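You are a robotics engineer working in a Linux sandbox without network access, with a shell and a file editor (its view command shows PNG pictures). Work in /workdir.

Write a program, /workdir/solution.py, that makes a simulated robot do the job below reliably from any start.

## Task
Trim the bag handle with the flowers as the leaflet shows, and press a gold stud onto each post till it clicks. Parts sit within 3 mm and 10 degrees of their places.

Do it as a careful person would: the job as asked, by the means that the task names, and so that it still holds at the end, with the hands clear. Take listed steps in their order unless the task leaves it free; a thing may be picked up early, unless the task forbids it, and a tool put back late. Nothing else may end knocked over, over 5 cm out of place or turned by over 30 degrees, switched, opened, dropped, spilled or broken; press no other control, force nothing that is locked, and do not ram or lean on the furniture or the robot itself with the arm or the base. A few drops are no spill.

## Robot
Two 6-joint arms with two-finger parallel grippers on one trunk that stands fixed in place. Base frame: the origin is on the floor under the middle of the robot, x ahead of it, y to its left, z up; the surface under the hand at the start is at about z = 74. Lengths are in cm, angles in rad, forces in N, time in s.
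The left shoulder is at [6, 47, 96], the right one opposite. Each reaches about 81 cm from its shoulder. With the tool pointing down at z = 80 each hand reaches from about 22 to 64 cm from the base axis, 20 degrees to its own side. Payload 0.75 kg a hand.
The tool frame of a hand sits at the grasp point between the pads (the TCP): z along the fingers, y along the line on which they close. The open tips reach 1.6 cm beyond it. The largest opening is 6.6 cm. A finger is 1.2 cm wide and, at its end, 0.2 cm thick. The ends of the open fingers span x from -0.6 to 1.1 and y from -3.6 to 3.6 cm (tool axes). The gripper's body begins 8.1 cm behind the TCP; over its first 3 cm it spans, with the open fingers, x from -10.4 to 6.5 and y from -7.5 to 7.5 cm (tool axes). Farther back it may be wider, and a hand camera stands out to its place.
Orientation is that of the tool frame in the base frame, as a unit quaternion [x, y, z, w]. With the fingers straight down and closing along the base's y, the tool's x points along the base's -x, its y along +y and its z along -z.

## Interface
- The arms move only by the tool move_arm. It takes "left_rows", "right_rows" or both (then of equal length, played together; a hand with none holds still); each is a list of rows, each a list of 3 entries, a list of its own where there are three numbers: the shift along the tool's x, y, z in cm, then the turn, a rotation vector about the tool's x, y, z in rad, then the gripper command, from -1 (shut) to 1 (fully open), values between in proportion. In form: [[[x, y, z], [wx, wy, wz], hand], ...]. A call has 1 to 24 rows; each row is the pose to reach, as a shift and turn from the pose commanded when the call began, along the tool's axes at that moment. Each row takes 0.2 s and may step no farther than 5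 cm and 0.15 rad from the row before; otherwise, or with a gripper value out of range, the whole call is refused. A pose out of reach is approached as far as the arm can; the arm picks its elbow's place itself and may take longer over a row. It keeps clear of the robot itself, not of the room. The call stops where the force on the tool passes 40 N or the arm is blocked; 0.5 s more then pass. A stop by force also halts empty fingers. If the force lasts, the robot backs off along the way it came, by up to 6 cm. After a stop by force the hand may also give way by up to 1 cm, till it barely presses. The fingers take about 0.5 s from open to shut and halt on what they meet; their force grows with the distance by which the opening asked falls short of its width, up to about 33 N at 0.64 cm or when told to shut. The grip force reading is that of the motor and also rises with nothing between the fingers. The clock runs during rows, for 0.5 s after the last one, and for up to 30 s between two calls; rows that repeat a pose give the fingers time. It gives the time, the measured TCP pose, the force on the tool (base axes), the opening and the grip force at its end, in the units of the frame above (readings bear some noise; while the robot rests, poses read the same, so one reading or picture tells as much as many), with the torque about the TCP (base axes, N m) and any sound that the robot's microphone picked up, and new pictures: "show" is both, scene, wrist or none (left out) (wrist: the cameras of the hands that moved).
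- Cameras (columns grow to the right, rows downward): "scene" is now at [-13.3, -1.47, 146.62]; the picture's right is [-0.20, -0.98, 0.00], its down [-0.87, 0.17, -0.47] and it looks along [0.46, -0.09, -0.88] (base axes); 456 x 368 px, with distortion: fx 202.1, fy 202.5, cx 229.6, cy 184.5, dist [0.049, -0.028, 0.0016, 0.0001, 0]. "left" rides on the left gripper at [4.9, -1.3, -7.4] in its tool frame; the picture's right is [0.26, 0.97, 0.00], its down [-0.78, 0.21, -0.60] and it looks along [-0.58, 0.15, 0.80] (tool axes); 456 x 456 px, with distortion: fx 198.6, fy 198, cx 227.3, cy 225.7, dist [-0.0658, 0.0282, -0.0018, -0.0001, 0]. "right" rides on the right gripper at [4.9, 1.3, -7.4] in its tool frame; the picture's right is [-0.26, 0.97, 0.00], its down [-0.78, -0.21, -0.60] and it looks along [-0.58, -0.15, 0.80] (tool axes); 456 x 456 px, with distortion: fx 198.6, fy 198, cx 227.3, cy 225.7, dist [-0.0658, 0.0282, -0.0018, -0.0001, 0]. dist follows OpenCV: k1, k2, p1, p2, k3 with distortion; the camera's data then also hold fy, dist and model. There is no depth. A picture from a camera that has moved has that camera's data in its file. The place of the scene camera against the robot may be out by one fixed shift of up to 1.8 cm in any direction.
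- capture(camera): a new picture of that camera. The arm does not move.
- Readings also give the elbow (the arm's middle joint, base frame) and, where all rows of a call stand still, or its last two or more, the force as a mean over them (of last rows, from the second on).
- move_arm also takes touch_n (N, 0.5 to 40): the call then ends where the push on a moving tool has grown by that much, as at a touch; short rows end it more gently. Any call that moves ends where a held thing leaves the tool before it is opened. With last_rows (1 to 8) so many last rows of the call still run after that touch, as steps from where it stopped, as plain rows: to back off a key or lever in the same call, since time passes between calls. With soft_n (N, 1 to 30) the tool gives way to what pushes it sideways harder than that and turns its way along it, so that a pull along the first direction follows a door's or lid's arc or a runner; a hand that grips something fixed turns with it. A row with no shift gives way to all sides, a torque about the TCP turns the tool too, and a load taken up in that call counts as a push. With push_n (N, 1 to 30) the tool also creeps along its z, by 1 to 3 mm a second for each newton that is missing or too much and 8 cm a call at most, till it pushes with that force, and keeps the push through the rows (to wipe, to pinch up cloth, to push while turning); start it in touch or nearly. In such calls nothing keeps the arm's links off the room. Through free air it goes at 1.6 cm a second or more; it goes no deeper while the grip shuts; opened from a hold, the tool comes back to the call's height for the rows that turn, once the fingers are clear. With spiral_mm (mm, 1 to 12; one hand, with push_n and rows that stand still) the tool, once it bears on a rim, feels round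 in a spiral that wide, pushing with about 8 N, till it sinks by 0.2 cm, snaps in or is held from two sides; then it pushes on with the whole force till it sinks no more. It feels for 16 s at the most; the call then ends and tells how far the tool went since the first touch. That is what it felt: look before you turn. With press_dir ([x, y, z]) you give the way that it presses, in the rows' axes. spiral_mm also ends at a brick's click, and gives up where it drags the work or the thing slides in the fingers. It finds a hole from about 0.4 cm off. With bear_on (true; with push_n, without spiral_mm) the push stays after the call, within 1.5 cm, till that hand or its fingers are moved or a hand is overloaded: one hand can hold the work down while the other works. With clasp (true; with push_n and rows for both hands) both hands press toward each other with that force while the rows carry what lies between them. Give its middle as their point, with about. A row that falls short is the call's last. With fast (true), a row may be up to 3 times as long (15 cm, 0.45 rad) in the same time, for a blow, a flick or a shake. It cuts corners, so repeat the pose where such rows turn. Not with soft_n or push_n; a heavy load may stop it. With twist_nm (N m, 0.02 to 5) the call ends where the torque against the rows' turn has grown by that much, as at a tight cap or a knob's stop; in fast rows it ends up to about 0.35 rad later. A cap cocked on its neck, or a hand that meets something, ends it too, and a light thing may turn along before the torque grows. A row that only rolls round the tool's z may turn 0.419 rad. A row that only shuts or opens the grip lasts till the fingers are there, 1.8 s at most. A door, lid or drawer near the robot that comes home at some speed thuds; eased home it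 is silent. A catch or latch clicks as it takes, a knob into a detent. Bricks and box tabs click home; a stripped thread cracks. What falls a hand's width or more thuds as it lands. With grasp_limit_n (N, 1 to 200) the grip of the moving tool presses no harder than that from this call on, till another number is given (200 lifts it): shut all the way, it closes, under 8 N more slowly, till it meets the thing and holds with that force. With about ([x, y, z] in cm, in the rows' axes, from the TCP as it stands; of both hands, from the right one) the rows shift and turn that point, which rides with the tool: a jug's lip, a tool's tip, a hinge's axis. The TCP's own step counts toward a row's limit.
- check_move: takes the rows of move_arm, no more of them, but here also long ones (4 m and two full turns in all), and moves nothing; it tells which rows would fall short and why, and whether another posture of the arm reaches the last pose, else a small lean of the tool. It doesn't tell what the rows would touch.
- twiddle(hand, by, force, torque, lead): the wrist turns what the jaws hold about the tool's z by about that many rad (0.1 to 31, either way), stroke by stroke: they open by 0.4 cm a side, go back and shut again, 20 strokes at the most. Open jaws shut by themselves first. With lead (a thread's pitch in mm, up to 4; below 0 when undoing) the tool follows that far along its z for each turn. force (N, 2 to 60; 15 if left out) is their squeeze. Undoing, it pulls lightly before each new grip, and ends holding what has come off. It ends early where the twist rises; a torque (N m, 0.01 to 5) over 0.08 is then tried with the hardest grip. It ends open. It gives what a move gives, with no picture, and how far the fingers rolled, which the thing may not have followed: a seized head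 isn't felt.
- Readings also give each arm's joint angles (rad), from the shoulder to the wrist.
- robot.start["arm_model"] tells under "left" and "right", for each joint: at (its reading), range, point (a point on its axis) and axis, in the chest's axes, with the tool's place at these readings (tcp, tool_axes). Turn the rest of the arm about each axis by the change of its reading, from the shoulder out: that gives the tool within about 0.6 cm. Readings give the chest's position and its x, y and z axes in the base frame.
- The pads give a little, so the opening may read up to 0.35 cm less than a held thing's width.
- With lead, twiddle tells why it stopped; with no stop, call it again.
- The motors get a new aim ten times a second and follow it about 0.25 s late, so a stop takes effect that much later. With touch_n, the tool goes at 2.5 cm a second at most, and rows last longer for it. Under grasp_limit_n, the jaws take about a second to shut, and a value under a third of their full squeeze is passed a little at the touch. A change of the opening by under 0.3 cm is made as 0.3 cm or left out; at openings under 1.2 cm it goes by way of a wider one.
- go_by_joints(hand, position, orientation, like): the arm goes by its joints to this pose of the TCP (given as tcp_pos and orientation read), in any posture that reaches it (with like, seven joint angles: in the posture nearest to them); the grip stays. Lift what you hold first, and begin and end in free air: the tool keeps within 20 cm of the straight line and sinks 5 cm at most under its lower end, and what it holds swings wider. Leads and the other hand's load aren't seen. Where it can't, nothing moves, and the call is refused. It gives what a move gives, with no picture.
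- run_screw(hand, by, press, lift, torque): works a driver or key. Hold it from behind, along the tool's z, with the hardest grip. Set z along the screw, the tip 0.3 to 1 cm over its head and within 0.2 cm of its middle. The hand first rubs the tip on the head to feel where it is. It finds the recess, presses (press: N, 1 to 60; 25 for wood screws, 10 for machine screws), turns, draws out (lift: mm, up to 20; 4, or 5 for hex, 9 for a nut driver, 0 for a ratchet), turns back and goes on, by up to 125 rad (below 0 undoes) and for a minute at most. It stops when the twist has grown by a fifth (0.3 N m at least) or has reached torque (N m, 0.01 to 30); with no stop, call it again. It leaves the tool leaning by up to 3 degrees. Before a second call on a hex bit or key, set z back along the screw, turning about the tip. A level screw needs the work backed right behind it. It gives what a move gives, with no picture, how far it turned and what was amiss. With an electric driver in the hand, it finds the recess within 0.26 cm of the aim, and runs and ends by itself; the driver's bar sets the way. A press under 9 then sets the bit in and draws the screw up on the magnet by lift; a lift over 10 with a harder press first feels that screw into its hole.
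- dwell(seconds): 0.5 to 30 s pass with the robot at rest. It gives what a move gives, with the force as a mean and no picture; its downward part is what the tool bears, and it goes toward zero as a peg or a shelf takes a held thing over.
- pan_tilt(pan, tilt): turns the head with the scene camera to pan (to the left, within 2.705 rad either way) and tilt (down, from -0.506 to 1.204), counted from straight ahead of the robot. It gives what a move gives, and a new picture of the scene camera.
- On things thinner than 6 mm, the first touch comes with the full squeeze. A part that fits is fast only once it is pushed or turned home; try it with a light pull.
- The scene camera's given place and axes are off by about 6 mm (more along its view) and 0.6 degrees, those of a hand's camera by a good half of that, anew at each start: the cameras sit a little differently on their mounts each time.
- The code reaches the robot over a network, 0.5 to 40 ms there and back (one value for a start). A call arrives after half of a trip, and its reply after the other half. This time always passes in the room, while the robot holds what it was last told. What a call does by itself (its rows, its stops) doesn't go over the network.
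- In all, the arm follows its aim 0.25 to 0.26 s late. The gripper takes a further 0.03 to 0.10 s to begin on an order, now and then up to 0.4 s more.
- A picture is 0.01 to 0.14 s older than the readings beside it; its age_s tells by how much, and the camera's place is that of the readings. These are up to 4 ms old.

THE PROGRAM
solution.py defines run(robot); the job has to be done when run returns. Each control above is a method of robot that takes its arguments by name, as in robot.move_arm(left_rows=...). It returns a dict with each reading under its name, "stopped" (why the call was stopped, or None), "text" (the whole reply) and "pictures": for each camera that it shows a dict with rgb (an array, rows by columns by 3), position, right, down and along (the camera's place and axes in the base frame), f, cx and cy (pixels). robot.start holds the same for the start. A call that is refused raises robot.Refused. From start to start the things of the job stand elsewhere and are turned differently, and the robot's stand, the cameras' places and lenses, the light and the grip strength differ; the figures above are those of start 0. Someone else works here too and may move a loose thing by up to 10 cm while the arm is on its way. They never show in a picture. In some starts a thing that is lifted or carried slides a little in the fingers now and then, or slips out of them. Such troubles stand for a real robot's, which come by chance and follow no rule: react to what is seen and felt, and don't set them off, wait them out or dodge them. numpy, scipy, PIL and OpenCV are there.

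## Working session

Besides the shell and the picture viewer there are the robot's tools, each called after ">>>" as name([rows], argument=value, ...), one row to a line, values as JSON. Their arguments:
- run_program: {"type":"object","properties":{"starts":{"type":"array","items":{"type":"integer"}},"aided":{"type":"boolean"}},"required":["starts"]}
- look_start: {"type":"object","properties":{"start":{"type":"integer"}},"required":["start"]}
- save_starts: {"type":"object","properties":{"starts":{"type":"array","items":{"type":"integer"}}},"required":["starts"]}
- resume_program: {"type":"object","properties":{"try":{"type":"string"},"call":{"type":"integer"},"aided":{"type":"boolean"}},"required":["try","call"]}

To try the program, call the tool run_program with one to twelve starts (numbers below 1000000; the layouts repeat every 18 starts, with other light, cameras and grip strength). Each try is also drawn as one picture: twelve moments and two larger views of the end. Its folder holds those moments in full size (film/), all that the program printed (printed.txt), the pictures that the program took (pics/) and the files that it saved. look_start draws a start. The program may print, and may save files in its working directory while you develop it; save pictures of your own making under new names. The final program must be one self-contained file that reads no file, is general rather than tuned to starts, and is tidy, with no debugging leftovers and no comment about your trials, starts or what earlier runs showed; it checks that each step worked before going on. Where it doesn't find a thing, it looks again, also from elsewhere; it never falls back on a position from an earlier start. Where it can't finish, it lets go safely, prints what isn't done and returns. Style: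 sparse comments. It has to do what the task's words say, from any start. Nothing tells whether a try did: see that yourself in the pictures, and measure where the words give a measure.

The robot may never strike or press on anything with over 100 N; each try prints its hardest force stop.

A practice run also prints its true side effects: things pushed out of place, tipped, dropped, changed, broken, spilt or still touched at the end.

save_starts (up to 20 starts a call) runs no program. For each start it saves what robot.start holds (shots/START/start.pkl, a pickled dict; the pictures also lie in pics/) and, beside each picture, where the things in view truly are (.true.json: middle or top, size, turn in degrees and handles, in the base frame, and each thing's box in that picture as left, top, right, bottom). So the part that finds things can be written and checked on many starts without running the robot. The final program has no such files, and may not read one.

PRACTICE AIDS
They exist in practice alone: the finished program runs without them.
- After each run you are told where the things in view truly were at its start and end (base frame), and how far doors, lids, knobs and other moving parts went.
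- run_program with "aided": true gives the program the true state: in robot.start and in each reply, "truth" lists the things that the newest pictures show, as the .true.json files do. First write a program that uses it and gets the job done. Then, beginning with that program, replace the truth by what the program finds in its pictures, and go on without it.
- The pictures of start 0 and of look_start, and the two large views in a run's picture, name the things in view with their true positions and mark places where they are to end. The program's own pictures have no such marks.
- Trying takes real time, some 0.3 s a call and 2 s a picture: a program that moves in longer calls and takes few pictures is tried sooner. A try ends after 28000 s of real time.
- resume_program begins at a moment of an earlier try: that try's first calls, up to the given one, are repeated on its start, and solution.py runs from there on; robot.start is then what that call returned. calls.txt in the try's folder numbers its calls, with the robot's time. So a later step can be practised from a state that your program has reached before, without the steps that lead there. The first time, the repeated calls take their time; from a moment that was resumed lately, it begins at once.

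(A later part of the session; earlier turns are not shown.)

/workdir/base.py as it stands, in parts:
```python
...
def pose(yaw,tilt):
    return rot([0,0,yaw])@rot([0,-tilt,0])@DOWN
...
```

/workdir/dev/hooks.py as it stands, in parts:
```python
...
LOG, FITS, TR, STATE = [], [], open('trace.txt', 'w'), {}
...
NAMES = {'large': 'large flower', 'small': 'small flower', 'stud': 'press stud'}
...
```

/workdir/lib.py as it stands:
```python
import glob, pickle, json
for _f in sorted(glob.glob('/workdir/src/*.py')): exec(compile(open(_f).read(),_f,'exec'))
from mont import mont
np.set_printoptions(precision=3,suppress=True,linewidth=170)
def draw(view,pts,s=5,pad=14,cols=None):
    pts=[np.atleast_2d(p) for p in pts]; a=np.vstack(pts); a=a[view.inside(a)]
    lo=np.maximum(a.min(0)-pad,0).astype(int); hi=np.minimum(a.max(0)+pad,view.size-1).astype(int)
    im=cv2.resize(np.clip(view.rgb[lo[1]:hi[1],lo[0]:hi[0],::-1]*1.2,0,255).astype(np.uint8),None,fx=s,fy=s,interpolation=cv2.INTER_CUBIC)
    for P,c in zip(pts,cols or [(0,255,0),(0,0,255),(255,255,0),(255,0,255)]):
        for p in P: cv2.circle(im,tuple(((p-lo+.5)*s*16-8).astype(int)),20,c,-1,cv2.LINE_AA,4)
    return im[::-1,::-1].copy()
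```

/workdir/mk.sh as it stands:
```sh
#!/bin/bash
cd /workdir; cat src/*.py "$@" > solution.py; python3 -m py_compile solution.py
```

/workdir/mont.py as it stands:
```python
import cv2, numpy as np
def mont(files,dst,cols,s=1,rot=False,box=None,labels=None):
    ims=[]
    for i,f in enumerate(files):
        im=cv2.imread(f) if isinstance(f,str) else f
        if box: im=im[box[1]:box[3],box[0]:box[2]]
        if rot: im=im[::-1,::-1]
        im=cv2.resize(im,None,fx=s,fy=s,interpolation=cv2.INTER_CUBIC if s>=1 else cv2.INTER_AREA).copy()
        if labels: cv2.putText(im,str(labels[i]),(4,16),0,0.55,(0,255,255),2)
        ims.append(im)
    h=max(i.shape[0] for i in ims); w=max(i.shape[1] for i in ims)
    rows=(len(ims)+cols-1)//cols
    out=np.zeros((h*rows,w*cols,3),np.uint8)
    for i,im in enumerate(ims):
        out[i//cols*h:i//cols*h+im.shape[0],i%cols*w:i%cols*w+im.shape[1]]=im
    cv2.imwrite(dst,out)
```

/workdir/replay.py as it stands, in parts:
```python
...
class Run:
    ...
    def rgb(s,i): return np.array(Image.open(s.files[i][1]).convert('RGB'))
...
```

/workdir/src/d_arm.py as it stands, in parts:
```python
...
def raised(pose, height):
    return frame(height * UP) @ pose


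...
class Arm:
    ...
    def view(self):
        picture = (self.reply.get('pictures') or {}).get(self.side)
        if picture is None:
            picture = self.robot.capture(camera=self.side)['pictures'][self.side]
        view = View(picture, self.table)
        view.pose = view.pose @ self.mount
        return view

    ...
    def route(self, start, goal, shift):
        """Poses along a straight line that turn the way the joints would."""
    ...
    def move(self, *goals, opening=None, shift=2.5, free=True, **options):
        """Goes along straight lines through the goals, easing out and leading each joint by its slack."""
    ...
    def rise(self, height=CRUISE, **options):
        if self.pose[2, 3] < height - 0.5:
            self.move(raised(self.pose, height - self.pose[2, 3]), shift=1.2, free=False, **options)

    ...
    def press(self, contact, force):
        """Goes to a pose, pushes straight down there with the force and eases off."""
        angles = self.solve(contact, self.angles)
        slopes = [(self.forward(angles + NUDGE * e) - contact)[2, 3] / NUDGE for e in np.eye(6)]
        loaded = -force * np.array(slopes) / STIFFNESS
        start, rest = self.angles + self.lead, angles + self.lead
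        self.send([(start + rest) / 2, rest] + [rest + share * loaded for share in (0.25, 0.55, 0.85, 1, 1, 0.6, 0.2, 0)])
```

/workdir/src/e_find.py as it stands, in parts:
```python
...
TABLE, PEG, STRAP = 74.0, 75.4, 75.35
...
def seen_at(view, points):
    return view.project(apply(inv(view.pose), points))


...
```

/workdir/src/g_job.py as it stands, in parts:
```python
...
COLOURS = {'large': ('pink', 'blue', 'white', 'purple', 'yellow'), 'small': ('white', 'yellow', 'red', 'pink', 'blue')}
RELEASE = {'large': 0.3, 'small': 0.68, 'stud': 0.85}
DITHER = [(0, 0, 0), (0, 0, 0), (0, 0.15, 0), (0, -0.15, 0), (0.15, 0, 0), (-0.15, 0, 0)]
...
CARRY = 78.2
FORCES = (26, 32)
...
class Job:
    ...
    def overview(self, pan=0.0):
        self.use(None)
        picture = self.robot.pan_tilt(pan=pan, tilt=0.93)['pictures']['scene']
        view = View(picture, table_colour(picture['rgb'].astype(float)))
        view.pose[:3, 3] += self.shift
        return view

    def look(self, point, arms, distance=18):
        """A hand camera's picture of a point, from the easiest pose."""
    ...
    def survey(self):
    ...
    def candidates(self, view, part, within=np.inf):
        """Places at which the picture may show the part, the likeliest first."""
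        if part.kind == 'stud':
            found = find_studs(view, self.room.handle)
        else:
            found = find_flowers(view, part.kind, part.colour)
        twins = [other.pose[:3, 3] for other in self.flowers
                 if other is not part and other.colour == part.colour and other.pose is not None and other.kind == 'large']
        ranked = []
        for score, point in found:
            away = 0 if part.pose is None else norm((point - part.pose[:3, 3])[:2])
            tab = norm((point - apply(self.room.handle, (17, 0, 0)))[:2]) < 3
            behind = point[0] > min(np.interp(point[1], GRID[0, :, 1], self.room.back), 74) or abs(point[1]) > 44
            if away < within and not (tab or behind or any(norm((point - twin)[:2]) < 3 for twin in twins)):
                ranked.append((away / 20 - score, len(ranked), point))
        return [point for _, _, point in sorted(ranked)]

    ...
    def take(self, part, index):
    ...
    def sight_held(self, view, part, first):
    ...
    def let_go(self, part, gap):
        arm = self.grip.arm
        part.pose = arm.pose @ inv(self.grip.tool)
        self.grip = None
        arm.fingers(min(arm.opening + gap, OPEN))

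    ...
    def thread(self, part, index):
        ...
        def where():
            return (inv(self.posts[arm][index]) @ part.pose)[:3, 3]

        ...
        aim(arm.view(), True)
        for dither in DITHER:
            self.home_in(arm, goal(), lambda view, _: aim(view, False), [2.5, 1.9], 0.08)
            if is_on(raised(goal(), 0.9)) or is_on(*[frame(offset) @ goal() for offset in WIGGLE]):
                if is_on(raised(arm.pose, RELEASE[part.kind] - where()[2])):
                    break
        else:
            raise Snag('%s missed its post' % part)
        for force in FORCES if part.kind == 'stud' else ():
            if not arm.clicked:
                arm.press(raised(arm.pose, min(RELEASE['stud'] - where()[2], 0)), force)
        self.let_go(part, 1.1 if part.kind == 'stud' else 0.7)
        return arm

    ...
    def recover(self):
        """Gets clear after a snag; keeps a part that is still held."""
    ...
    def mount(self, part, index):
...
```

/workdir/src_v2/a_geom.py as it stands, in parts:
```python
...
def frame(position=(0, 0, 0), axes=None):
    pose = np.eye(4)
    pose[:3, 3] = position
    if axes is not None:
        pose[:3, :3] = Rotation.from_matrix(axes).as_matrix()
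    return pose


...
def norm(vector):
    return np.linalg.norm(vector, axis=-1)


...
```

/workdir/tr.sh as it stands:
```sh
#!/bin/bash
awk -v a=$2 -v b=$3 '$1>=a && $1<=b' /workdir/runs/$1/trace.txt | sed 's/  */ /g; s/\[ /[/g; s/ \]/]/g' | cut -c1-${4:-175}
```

```bash
cd /workdir && rm -rf src_v3 && cp -r src src_v3 && python3 - <<'E'
import re
def sub(f,a,b):
    s=open(f).read(); assert s.count(a)==1,(f,a,s.count(a)); open(f,'w').write(s.replace(a,b))
g='src/g_job.py'
sub(g,"""        for force in FORCES if part.kind == 'stud' else ():
            if not arm.clicked:
                arm.press(raised(arm.pose, min(RELEASE['stud'] - where()[2], 0)), force)
""","")
sub(g,"'small': 0.68, 'stud': 0.85}","'small': 0.8, 'stud': 0.85}")
sub(g,"or abs(point[1]) > 44","or point[1] < -44")
E
cat > dev/drops.py <<'E'


def _run(robot):
    job = Job(robot); STATE['job'] = job
    job.survey()
    rng = np.random.default_rng(int(abs(robot.start['left_tcp_pos'][0] * 1000)))
    keep = rng.choice([2, 7, 10, 10])
    order = [(p, n % 5) for n, p in enumerate(job.flowers)] + [(p, n) for n, p in enumerate(job.studs)]
    for n, (part, index) in enumerate(order):
        try:
            if n < keep:
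                job.mount(part, index)
                continue
            job.take(part, index)
            grip, arm = job.grip, job.grip.arm
            start = arm.pose
            if grip.seat is None:
                end = raised(grip.goal @ grip.tool, CARRY - TABLE)
                share = rng.uniform(0.1, 1)
            else:
                end = raised(job.posts[arm][index] @ grip.seat @ grip.tool, 3.6)
                share = min(rng.uniform(0.1, 1.4), 1) - rng.uniform(0, 0.08)
            path = arm.route(start, end, 0.5)
            arm.move(path[int(share * (len(path) - 1))], show='wrist')
            job.sight_held(arm.view(), part, True)
            job.let_go(part, 2.0)
            arm.rise()
            point = np.r_[part.pose[:2, 3], STRAP]
            t = job.look(point, job.arms, 18) and STATE['spy'].truth
            known = [np.array(x['centre']) for x in t or [] if x['name'] == NAMES[part.kind]]
            known = [c for c in known if not any(norm((c - o.pose[:3, 3])[:2]) < 1.0 for o in job.flowers + job.studs if o is not part and o.kind == part.kind)]
            if known:
                point = min(known, key=lambda c: norm(c - point))
                x = [x for x in t if np.allclose(x['centre'], point)][0]
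                print('DROP', len(LOG), part.kind, part.colour, 'from', part.pose[:3, 3], x['centre'], x['tilt'])
                part.pose = frame(point)
                job.look(point, job.arms, 10)
                job.look(point, job.arms, 5)
        except (Snag, Trouble) as e:
            print('skip', e)
            job.recover()
    job.overview()
E
./mk.sh dev/hooks.py dev/drops.py
```

```text
(no output)
```

>>> run_program(starts=[0,1,6,10,13,14], aided=true)

```text
start 0: the program ran to its end; ended at 697 s after 309 calls; force stops 0; side effects: none; picture: runs/022_start0/film.png
truly, at the start (base frame, cm): large flower middle [39.5, 27.3, 75.8], turned -39.0 degrees; large flower middle [31.6, 31.3, 75.8], turned -90.0 degrees; large flower middle [39.5, 19.3, 75.8], turned -22.0 degrees; large flower middle [31.4, 15.3, 75.8], turned -56.0 degrees; large flower middle [31.5, 23.3, 75.8], turned -73.0 degrees; small flower middle [40.3, -17.3, 75.8], turned -69.0 degrees; small flower middle [47.2, -20.2, 75.8], turned -18.0 degrees; small flower middle [39.9, -10.8, 75.8], turned -86.0 degrees; small flower middle [46.7, -13.6, 75.8], turned -35.0 degrees; small flower middle [40.8, -23.9, 75.8], turned -52.0 degrees; press stud middle [34.9, -2.8, 74.7], turned 52.0 degrees; press stud middle [33.7, -34.1, 74.7], turned 134.0 degrees; press stud middle [41.7, 1.9, 74.7], turned 91.0 degrees; press stud middle [60.6, 32.9, 74.7], turned -60.0 degrees; press stud middle [47.9, 8.4, 74.7], turned 30.0 degrees; small peg board middle [43.6, -17.1, 75.0], turned -86.0 degrees
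truly, at the end (base frame, cm): large flower middle [54.4, 13.2, 75.8], turned -90.0 degrees; large flower middle [54.5, 7.6, 75.8], turned -25.0 degrees; large flower middle [54.5, 2.0, 75.8], turned 32.0 degrees; large flower middle [54.4, -3.6, 75.8], turned -90.0 degrees; large flower middle [54.4, -9.1, 75.8], turned -149.0 degrees; small flower middle [54.5, 13.2, 76.1], turned -18.0 degrees; small flower middle [54.5, 7.6, 76.1], turned 4.0 degrees; small flower middle [42.7, -8.3, 75.0], turned -86.0 degrees; small flower middle [48.4, -11.2, 75.0], turned -48.0 degrees; small flower middle [51.4, -12.1, 75.4], turned 1.0 degrees; press stud middle [49.7, 1.0, 74.7], turned 43.0 degrees; press stud middle [31.1, -11.0, 74.7], turned 166.0 degrees; press stud middle [49.0, 7.1, 74.7], turned 81.0 degrees; press stud middle [47.1, 7.4, 74.7], turned 25.0 degrees; letter c stamp middle [42.4, -48.7, 76.0], turned -90.0 degrees; large peg board middle [35.1, 23.6, 75.0], turned -90.0 degrees
84 snag the large purple flower is not in the fingers 
DROP 201 small red from [42.71 -7.9  77.79] [42.7, -8.3, 75.0] 0
DROP 216 small pink from [ 48.69 -11.2   78.33] [48.4, -11.2, 75.0] 0
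DROP 230 small blue from [ 53.32 -10.37  79.08] [51.4, -12.1, 75.4] 1
DROP 248 stud gold from [30.81 -9.89 77.56] [31.1, -11.0, 74.7] 0
DROP 263 stud gold from [52.77  7.44 78.46] [48.4, 7.0, 74.7] 90
DROP 280 stud gold from [49.7   1.35 78.47] [49.7, 1.0, 74.7] 0
291 snag a gold stud has moved 
skip a gold stud has moved
DROP 303 stud gold from [46.99  7.9  78.  ] [47.1, 7.4, 74.7] 0
seated 7 calls 309 cpu 41

start 1: the program ran to its end; ended at 708 s after 323 calls; force stops 0; side effects: none; picture: runs/022_start1/film.png
truly, at the start (base frame, cm): large flower middle [35.5, 22.6, 75.8], turned -33.0 degrees; large flower middle [27.1, 25.7, 75.8], turned -84.0 degrees; large flower middle [36.4, 14.6, 75.8], turned -16.0 degrees; large flower middle [28.9, 9.8, 75.8], turned -50.0 degrees; large flower middle [28.0, 17.7, 75.8], turned -67.0 degrees; small flower middle [34.4, -28.9, 75.8], turned -76.0 degrees; small flower middle [40.8, -32.6, 75.8], turned -25.0 degrees; small flower middle [34.7, -22.4, 75.8], turned -93.0 degrees; small flower middle [41.2, -26.0, 75.8], turned -42.0 degrees; small flower middle [34.0, -35.5, 75.8], turned -59.0 degrees; press stud middle [32.6, -8.9, 74.7], turned -154.0 degrees; press stud middle [37.8, -11.6, 74.7], turned 28.0 degrees; press stud middle [24.4, -14.7, 74.7], turned 167.0 degrees; press stud middle [23.5, 2.2, 74.7], turned -49.0 degrees; press stud middle [27.5, -2.3, 74.7], turned 72.0 degrees; letter e stamp middle [43.6, -53.7, 76.0], turned -90.0 degrees
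truly, at the end (base frame, cm): large flower middle [49.4, 8.3, 75.8], turned -30.0 degrees; large flower middle [49.5, 2.7, 75.8], turned -146.0 degrees; large flower middle [49.5, -2.9, 75.8], turned 30.0 degrees; large flower middle [49.5, -8.5, 75.8], turned -90.0 degrees; large flower middle [49.4, -14.1, 75.8], turned -88.0 degrees; small flower middle [49.5, 8.3, 76.1], turned -18.0 degrees; small flower middle [49.5, 2.8, 76.1], turned 59.0 degrees; small flower middle [37.7, -17.0, 74.4], turned 0.0 degrees; small flower middle [46.1, -10.7, 75.4], turned 0.0 degrees; small flower middle [37.3, -31.0, 75.0], turned -50.0 degrees; press stud middle [39.2, -5.3, 74.7], turned 124.0 degrees; press stud middle [24.4, -14.7, 74.7], turned 167.0 degrees; press stud middle [38.7, -2.5, 74.7], turned -36.0 degrees; press stud middle [41.3, -6.5, 74.7], turned 33.0 degrees; small peg board middle [37.3, -29.4, 75.0], turned -94.0 degrees; letter c stamp middle [37.4, -53.7, 76.0], turned -90.0 degrees
DROP 213 small red from [ 40.56 -14.62  78.32] [37.7, -17.0, 74.4] 180
DROP 230 small pink from [ 48.08 -10.41  79.4 ] [46.1, -10.7, 75.4] 6
DROP 245 small blue from [ 37.03 -30.47  78.13] [37.3, -31.0, 75.0] 0
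253 snag something is in the way 
skip something is in the way
DROP 265 stud gold from [48.7   1.92 79.08] [48.1, -0.3, 76.1] 133
DROP 280 stud gold from [45.21 -4.31 78.97] [39.2, -5.3, 74.7] 90
DROP 299 stud gold from [41.07 -6.01 79.  ] [41.3, -6.5, 74.7] 0
DROP 318 stud gold from [36.63 -5.69 77.01] [38.7, -2.5, 74.7] 90
seated 7 calls 323 cpu 42

start 6: the program ran to its end; ended at 641 s after 289 calls; force stops 0; side effects: none; picture: runs/022_start6/film.png
truly, at the start (base frame, cm): large flower middle [40.9, 24.8, 75.8], turned -46.0 degrees; large flower middle [33.4, 29.8, 75.8], turned -97.0 degrees; large flower middle [39.9, 16.9, 75.8], turned -29.0 degrees; large flower middle [31.4, 13.9, 75.8], turned -63.0 degrees; large flower middle [32.4, 21.8, 75.8], turned -80.0 degrees; small flower middle [28.9, -18.9, 75.8], turned -76.0 degrees; small flower middle [35.3, -22.6, 75.8], turned -25.0 degrees; small flower middle [29.3, -12.3, 75.8], turned -93.0 degrees; small flower middle [35.7, -16.0, 75.8], turned -42.0 degrees; small flower middle [28.5, -25.5, 75.8], turned -59.0 degrees; press stud middle [36.2, 0.7, 74.7], turned -49.0 degrees; press stud middle [26.6, -32.9, 74.7], turned -140.0 degrees; press stud middle [32.1, 1.5, 74.7], turned 95.0 degrees; press stud middle [29.4, 6.6, 74.7], turned 16.0 degrees; press stud middle [44.7, 2.8, 74.7], turned 84.0 degrees; small peg board middle [32.2, -19.0, 75.0], turned -93.0 degrees
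truly, at the end (base frame, cm): large flower middle [49.5, 13.3, 75.8], turned -30.0 degrees; large flower middle [49.4, 7.7, 75.8], turned -150.0 degrees; large flower middle [49.5, 2.1, 75.8], turned 31.0 degrees; large flower middle [49.5, -3.6, 75.8], turned -89.0 degrees; large flower middle [49.4, -9.1, 75.8], turned -30.0 degrees; small flower middle [49.4, 13.2, 76.1], turned -89.0 degrees; small flower middle [49.5, 7.7, 76.1], turned -17.0 degrees; small flower middle [49.4, 2.0, 76.1], turned -86.0 degrees; small flower middle [49.5, -3.6, 76.1], turned -91.0 degrees; small flower middle [49.5, -9.2, 76.1], turned -18.0 degrees; press stud middle [40.1, 2.4, 74.7], turned -75.0 degrees; press stud middle [31.8, -10.5, 75.3], turned -140.0 degrees; press stud middle [39.3, 4.2, 74.7], turned 101.0 degrees; press stud middle [31.4, 5.9, 74.7], turned 13.0 degrees; letter c stamp middle [37.4, -48.7, 76.0], turned -90.0 degrees; letter e stamp middle [43.6, -48.7, 76.0], turned -90.0 degrees
142 snag the small yellow flower is lost from sight 
144 snag the small yellow flower has moved 
DROP 218 stud gold from [ 31.74 -10.41  77.87] [31.8, -10.5, 75.3] 0
DROP 234 stud gold from [39.59  4.9  78.24] [39.3, 4.2, 74.7] 0
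DROP 249 stud gold from [48.41  2.71 78.41] [40.1, 2.4, 74.7] 90
DROP 265 stud gold from [31.22  5.97 78.  ] [31.4, 5.9, 74.7] 0
DROP 284 stud gold from [45.77  0.52 76.57] [42.8, 2.1, 74.7] 90
seated 10 calls 289 cpu 44

start 10: the program ran to its end; ended at 797 s after 369 calls; force stops 0; side effects: none; picture: runs/022_start10/film.png
truly, at the start (base frame, cm): large flower middle [47.1, 26.1, 75.8], turned -32.0 degrees; large flower middle [38.6, 29.1, 75.8], turned -83.0 degrees; large flower middle [48.1, 18.2, 75.8], turned -15.0 degrees; large flower middle [40.7, 13.2, 75.8], turned -49.0 degrees; large flower middle [39.6, 21.1, 75.8], turned -66.0 degrees; small flower middle [41.6, -18.1, 75.8], turned -84.0 degrees; small flower middle [47.5, -22.6, 75.8], turned -33.0 degrees; small flower middle [42.8, -11.7, 75.8], turned -101.0 degrees; small flower middle [48.8, -16.1, 75.8], turned -50.0 degrees; small flower middle [40.4, -24.6, 75.8], turned -67.0 degrees; press stud middle [33.6, -16.7, 74.7], turned -157.0 degrees; press stud middle [31.8, 17.3, 74.7], turned -67.0 degrees; press stud middle [41.2, -0.8, 74.7], turned -142.0 degrees; press stud middle [47.4, 6.7, 74.7], turned 178.0 degrees; small peg board middle [44.8, -18.7, 75.0], turned -101.0 degrees; large peg board middle [43.6, 21.7, 75.0], turned -83.0 degrees
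truly, at the end (base frame, cm): large flower middle [59.4, 8.2, 75.8], turned -90.0 degrees; large flower middle [59.4, 2.7, 75.8], turned -90.0 degrees; large flower middle [59.5, -3.0, 75.8], turned -29.0 degrees; large flower middle [59.4, -8.6, 75.8], turned -89.0 degrees; large flower middle [59.5, -14.2, 75.8], turned -89.0 degrees; small flower middle [59.5, 8.2, 76.1], turned -18.0 degrees; small flower middle [59.4, -8.7, 76.1], turned -92.0 degrees; small flower middle [59.5, -14.3, 76.1], turned -86.0 degrees; press stud middle [53.2, -0.2, 74.7], turned 60.0 degrees; press stud middle [47.1, 0.3, 74.7], turned -128.0 degrees; press stud middle [53.6, -7.7, 74.7], turned -135.0 degrees; letter c stamp middle [47.4, -53.7, 76.0], turned -90.0 degrees; large peg board middle [43.5, 21.7, 75.0], turned -82.0 degrees; small peg board middle [44.7, -19.1, 75.0], turned -101.0 degrees; letter a stamp middle [47.4, -58.9, 76.0], turned -90.0 degrees; letter e stamp middle [53.6, -53.7, 76.0], turned -90.0 degrees
134 snag the large yellow flower is lost from sight 
136 snag the large yellow flower has moved 
DROP 301 stud gold from [34.02  4.56 77.83] [34.0, 4.7, 74.7] 0
DROP 319 stud gold from [47.06  0.37 78.49] [47.1, 0.3, 74.7] 0
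DROP 333 stud gold from [58.21 -2.34 78.75] [53.2, -0.2, 74.7] 90
DROP 348 stud gold from [ 50.82 -11.41  78.74] [50.8, -11.5, 75.3] 0
DROP 364 stud gold from [ 58.9  -13.69  78.98] [53.6, -7.7, 74.7] 90
seated 10 calls 369 cpu 53

start 13: the program ran to its end; ended at 514 s after 225 calls; force stops 0; side effects: none; picture: runs/022_start13/film.png
truly, at the start (base frame, cm): large flower middle [41.9, 37.2, 75.8], turned -35.0 degrees; large flower middle [33.7, 40.7, 75.8], turned -86.0 degrees; large flower middle [42.5, 29.2, 75.8], turned -18.0 degrees; large flower middle [34.7, 24.7, 75.8], turned -52.0 degrees; large flower middle [34.2, 32.7, 75.8], turned -69.0 degrees; small flower middle [34.8, -11.9, 75.8], turned -79.0 degrees; small flower middle [41.1, -15.8, 75.8], turned -28.0 degrees; small flower middle [35.4, -5.4, 75.8], turned -96.0 degrees; small flower middle [41.7, -9.3, 75.8], turned -45.0 degrees; small flower middle [34.2, -18.5, 75.8], turned -62.0 degrees; press stud middle [38.0, 12.5, 74.7], turned 100.0 degrees; press stud middle [25.9, -4.8, 74.7], turned -147.0 degrees; press stud middle [32.3, 51.7, 74.7], turned -179.0 degrees; press stud middle [36.7, 8.0, 74.7], turned -91.0 degrees; press stud middle [35.3, 17.5, 74.7], turned 131.0 degrees; small peg board middle [38.1, -12.2, 75.0], turned -96.0 degrees
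truly, at the end (base frame, cm): 
DROP 51 large white from [46.69 18.71 78.6 ] [43.1, 19.7, 74.4] 0
DROP 67 large purple from [46.38 10.15 78.85] [46.2, 9.4, 79.1] 0
DROP 82 large yellow from [46.93  5.51 78.96] [34.1, 32.9, 75.8] 0
DROP 98 small white from [42.5   7.37 78.24] [43.1, 8.5, 74.4] 0
DROP 115 small yellow from [32.56  1.32 77.98] [32.1, 0.3, 74.4] 0
DROP 129 small red from [48.54 12.25 78.6 ] [47.6, 11.7, 75.7] 8
DROP 144 small pink from [48.44  6.01 78.85] [47.8, 4.8, 75.8] 9
DROP 161 small blue from [ 46.22 -15.46  78.15] [45.3, -16.3, 74.4] 0
DROP 175 stud gold from [48.64 24.93 79.3 ] [48.6, 24.4, 76.5] 2
DROP 188 stud gold from [43.54 13.96 78.6 ] [43.4, 13.2, 74.7] 0
DROP 202 stud gold from [47.59 11.64 78.91] [47.5, 11.0, 79.4] 2
206 snag a gold stud is lost from sight 
skip a gold stud is lost from sight
DROP 219 stud gold from [39.07 11.34 77.85] [38.0, 12.5, 74.7] 0
seated 2 calls 225 cpu 22

start 14: the program ran to its end; ended at 690 s after 318 calls; force stops 0; side effects: none; picture: runs/022_start14/film.png
truly, at the start (base frame, cm): large flower middle [50.6, 22.6, 75.8], turned -47.0 degrees; large flower middle [43.2, 27.7, 75.8], turned -98.0 degrees; large flower middle [49.5, 14.7, 75.8], turned -30.0 degrees; large flower middle [41.0, 11.9, 75.8], turned -64.0 degrees; large flower middle [42.1, 19.8, 75.8], turned -81.0 degrees; small flower middle [42.8, -20.7, 75.8], turned -68.0 degrees; small flower middle [49.8, -23.3, 75.8], turned -17.0 degrees; small flower middle [42.2, -14.1, 75.8], turned -85.0 degrees; small flower middle [49.1, -16.8, 75.8], turned -34.0 degrees; small flower middle [43.5, -27.3, 75.8], turned -51.0 degrees; press stud middle [37.7, 34.6, 74.7], turned 67.0 degrees; press stud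 middle [38.0, -1.6, 74.7], turned -106.0 degrees; press stud middle [49.6, -4.2, 74.7], turned 179.0 degrees; press stud middle [34.1, 24.5, 74.7], turned -36.0 degrees; press stud middle [53.7, -4.1, 74.7], turned 90.0 degrees; large peg board middle [46.1, 19.2, 75.0], turned -98.0 degrees
truly, at the end (base frame, cm): large flower middle [59.4, 13.3, 75.8], turned -29.0 degrees; large flower middle [59.5, 7.7, 75.8], turned -150.0 degrees; large flower middle [59.5, 2.0, 75.8], turned 30.0 degrees; large flower middle [59.5, -3.5, 75.8], turned -93.0 degrees; large flower middle [59.5, -9.2, 75.8], turned -150.0 degrees; small flower middle [59.5, 13.3, 76.1], turned -17.0 degrees; small flower middle [59.5, 7.7, 76.1], turned 54.0 degrees; small flower middle [59.5, 2.0, 76.1], turned -93.0 degrees; small flower middle [59.5, -3.5, 76.1], turned -96.0 degrees; small flower middle [59.6, -9.2, 76.1], turned -23.0 degrees; press stud middle [40.5, -1.0, 74.7], turned -100.0 degrees; press stud middle [49.7, -1.8, 74.7], turned -164.0 degrees; press stud middle [39.4, 5.3, 74.7], turned -6.0 degrees; letter c stamp middle [47.4, -48.7, 76.0], turned -90.0 degrees; letter a stamp middle [47.4, -53.9, 76.0], turned -90.0 degrees; letter e stamp middle [53.6, -48.7, 76.0], turned -90.0 degrees
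46 snag the left arm was stopped stopped in row 10 (left hand): the held thing left the tool; t
DROP 254 stud gold from [46.57 25.82 78.3 ] [45.9, 26.0, 75.3] 0
DROP 268 stud gold from [39.69  8.69 77.92] [39.4, 5.3, 74.7] 90
DROP 285 stud gold from [40.77 -1.   77.98] [40.5, -1.0, 74.7] 0
DROP 300 stud gold from [58.71 -2.44 79.39] [49.7, -1.8, 74.7] 90
DROP 313 stud gold from [59.16 -8.   79.27] [51.9, -7.6, 74.7] 90
seated 10 calls 318 cpu 47
```

```bash
cd /workdir && cat > t_crop.py <<'E'
import sys,re
from replay import *
# crops round each dropped part
ims=[];lab=[]
kind=sys.argv[1]; offs=[int(x) for x in sys.argv[2].split(',')]
for run in sys.argv[3:]:
    R=Run(run)
    for l in open(R.dir+'/printed.txt'):
        m=re.match(r'DROP (\d+) (\w+) (\w+) from \[.*\] \[(.*)\] (\d+)',l)
        if not m or (m.group(2)=='stud')!=(kind=='stud'): continue
        n=int(m.group(1)); c=np.array([float(x) for x in m.group(4).split(',')])
        pics=[i for i in sorted(R.files) if i>=n][:3]
        for o in offs:
            if o>=len(pics) or R.files[pics[o]][0]=='scene': continue
            i=pics[o]; v=R.view(i); p=seen_at(v,c); d=norm(c-v.pose[:3,3])
            h=int(200*(2.6 if kind=='stud' else 5)/d)
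            im=cv2.getRectSubPix(R.rgb(i)[...,::-1].copy(),(2*h,2*h),tuple(map(float,np.clip(p,0,455))))[::-1,::-1]
            ims.append(cv2.resize(im,(170,170),interpolation=cv2.INTER_CUBIC)); lab.append('%s:%d t%s'%(run[9:],i,m.group(5)))
mont(ims,'v/a.png',8,1,False,None,lab)
E
python3 t_crop.py stud 1 022_start0 022_start1 022_start6 022_start10 022_start13 022_start14
```

```text
(no output)
```

View /workdir/v/a.png

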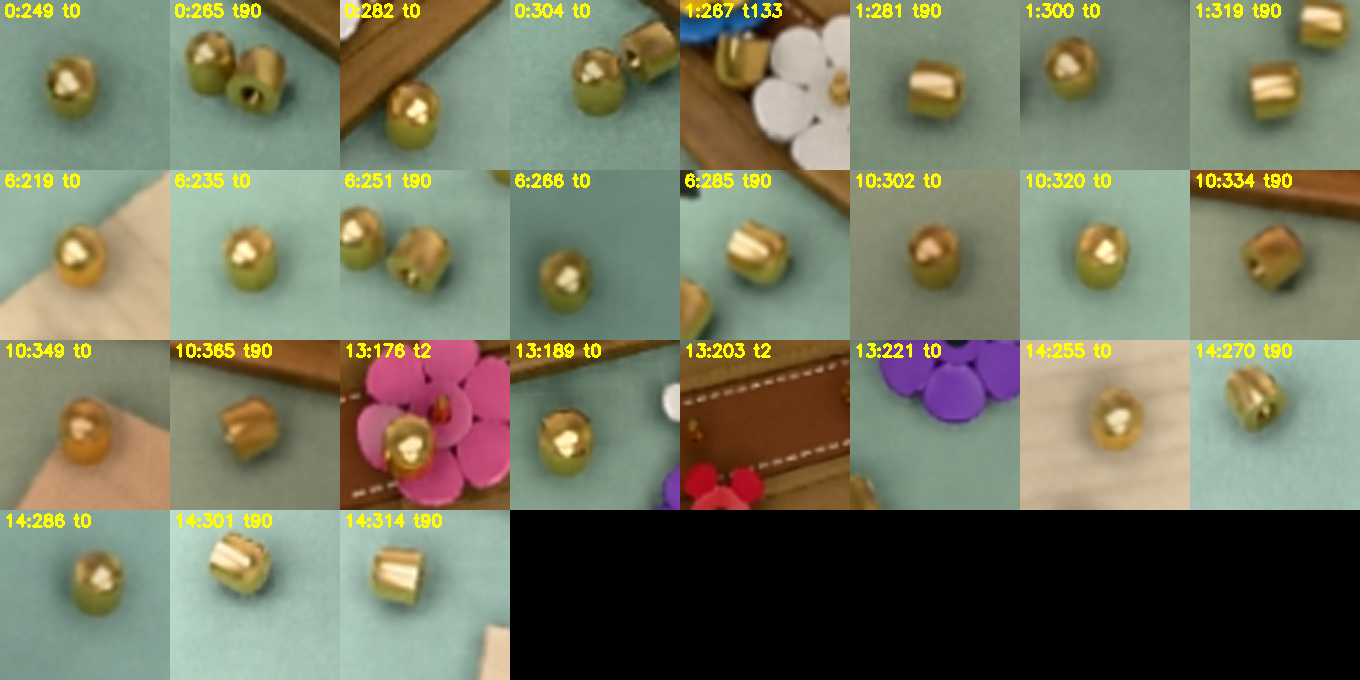

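```bash
cd /workdir && python3 t_crop.py flower 1 022_start0 022_start1 022_start13; cat lib.py | head -30; ./tr.sh 022_start13 60 70 | cut -c1-120 | grep -v hndl
```

```text
import glob, pickle, json
for _f in sorted(glob.glob('/workdir/src/*.py')): exec(compile(open(_f).read(),_f,'exec'))
from mont import mont
np.set_printoptions(precision=3,suppress=True,linewidth=170)
def draw(view,pts,s=5,pad=14,cols=None):
    pts=[np.atleast_2d(p) for p in pts]; a=np.vstack(pts); a=a[view.inside(a)]
    lo=np.maximum(a.min(0)-pad,0).astype(int); hi=np.minimum(a.max(0)+pad,view.size-1).astype(int)
    im=cv2.resize(np.clip(view.rgb[lo[1]:hi[1],lo[0]:hi[0],::-1]*1.2,0,255).astype(np.uint8),None,fx=s,fy=s,interpolation=cv2.INTER_CUBIC)
    for P,c in zip(pts,cols or [(0,255,0),(0,0,255),(255,255,0),(255,0,255)]):
        for p in P: cv2.circle(im,tuple(((p-lo+.5)*s*16-8).astype(int)),20,c,-1,cv2.LINE_AA,4)
    return im[::-1,::-1].copy()
61 part large purple sh 0.71 [34.88 25.5 77.87] d [0.17 0.07 0.03 -0.4 -0.23 0.22] T(34.7 24.9 77.9 y-51 t0)
61 opening 4.52
62 part large purple sh 0.70 [46.38 10.15 78.85] d [-0.07 -0.02 0.05 -0.2 0.42 -0.02] T(46.2 9.4 78.7 y-34 t0)
70 TAKE the large yellow flower 4
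70 choose left tilt 0.30 strain 0.78 [48.88 1.36 75.39]
```

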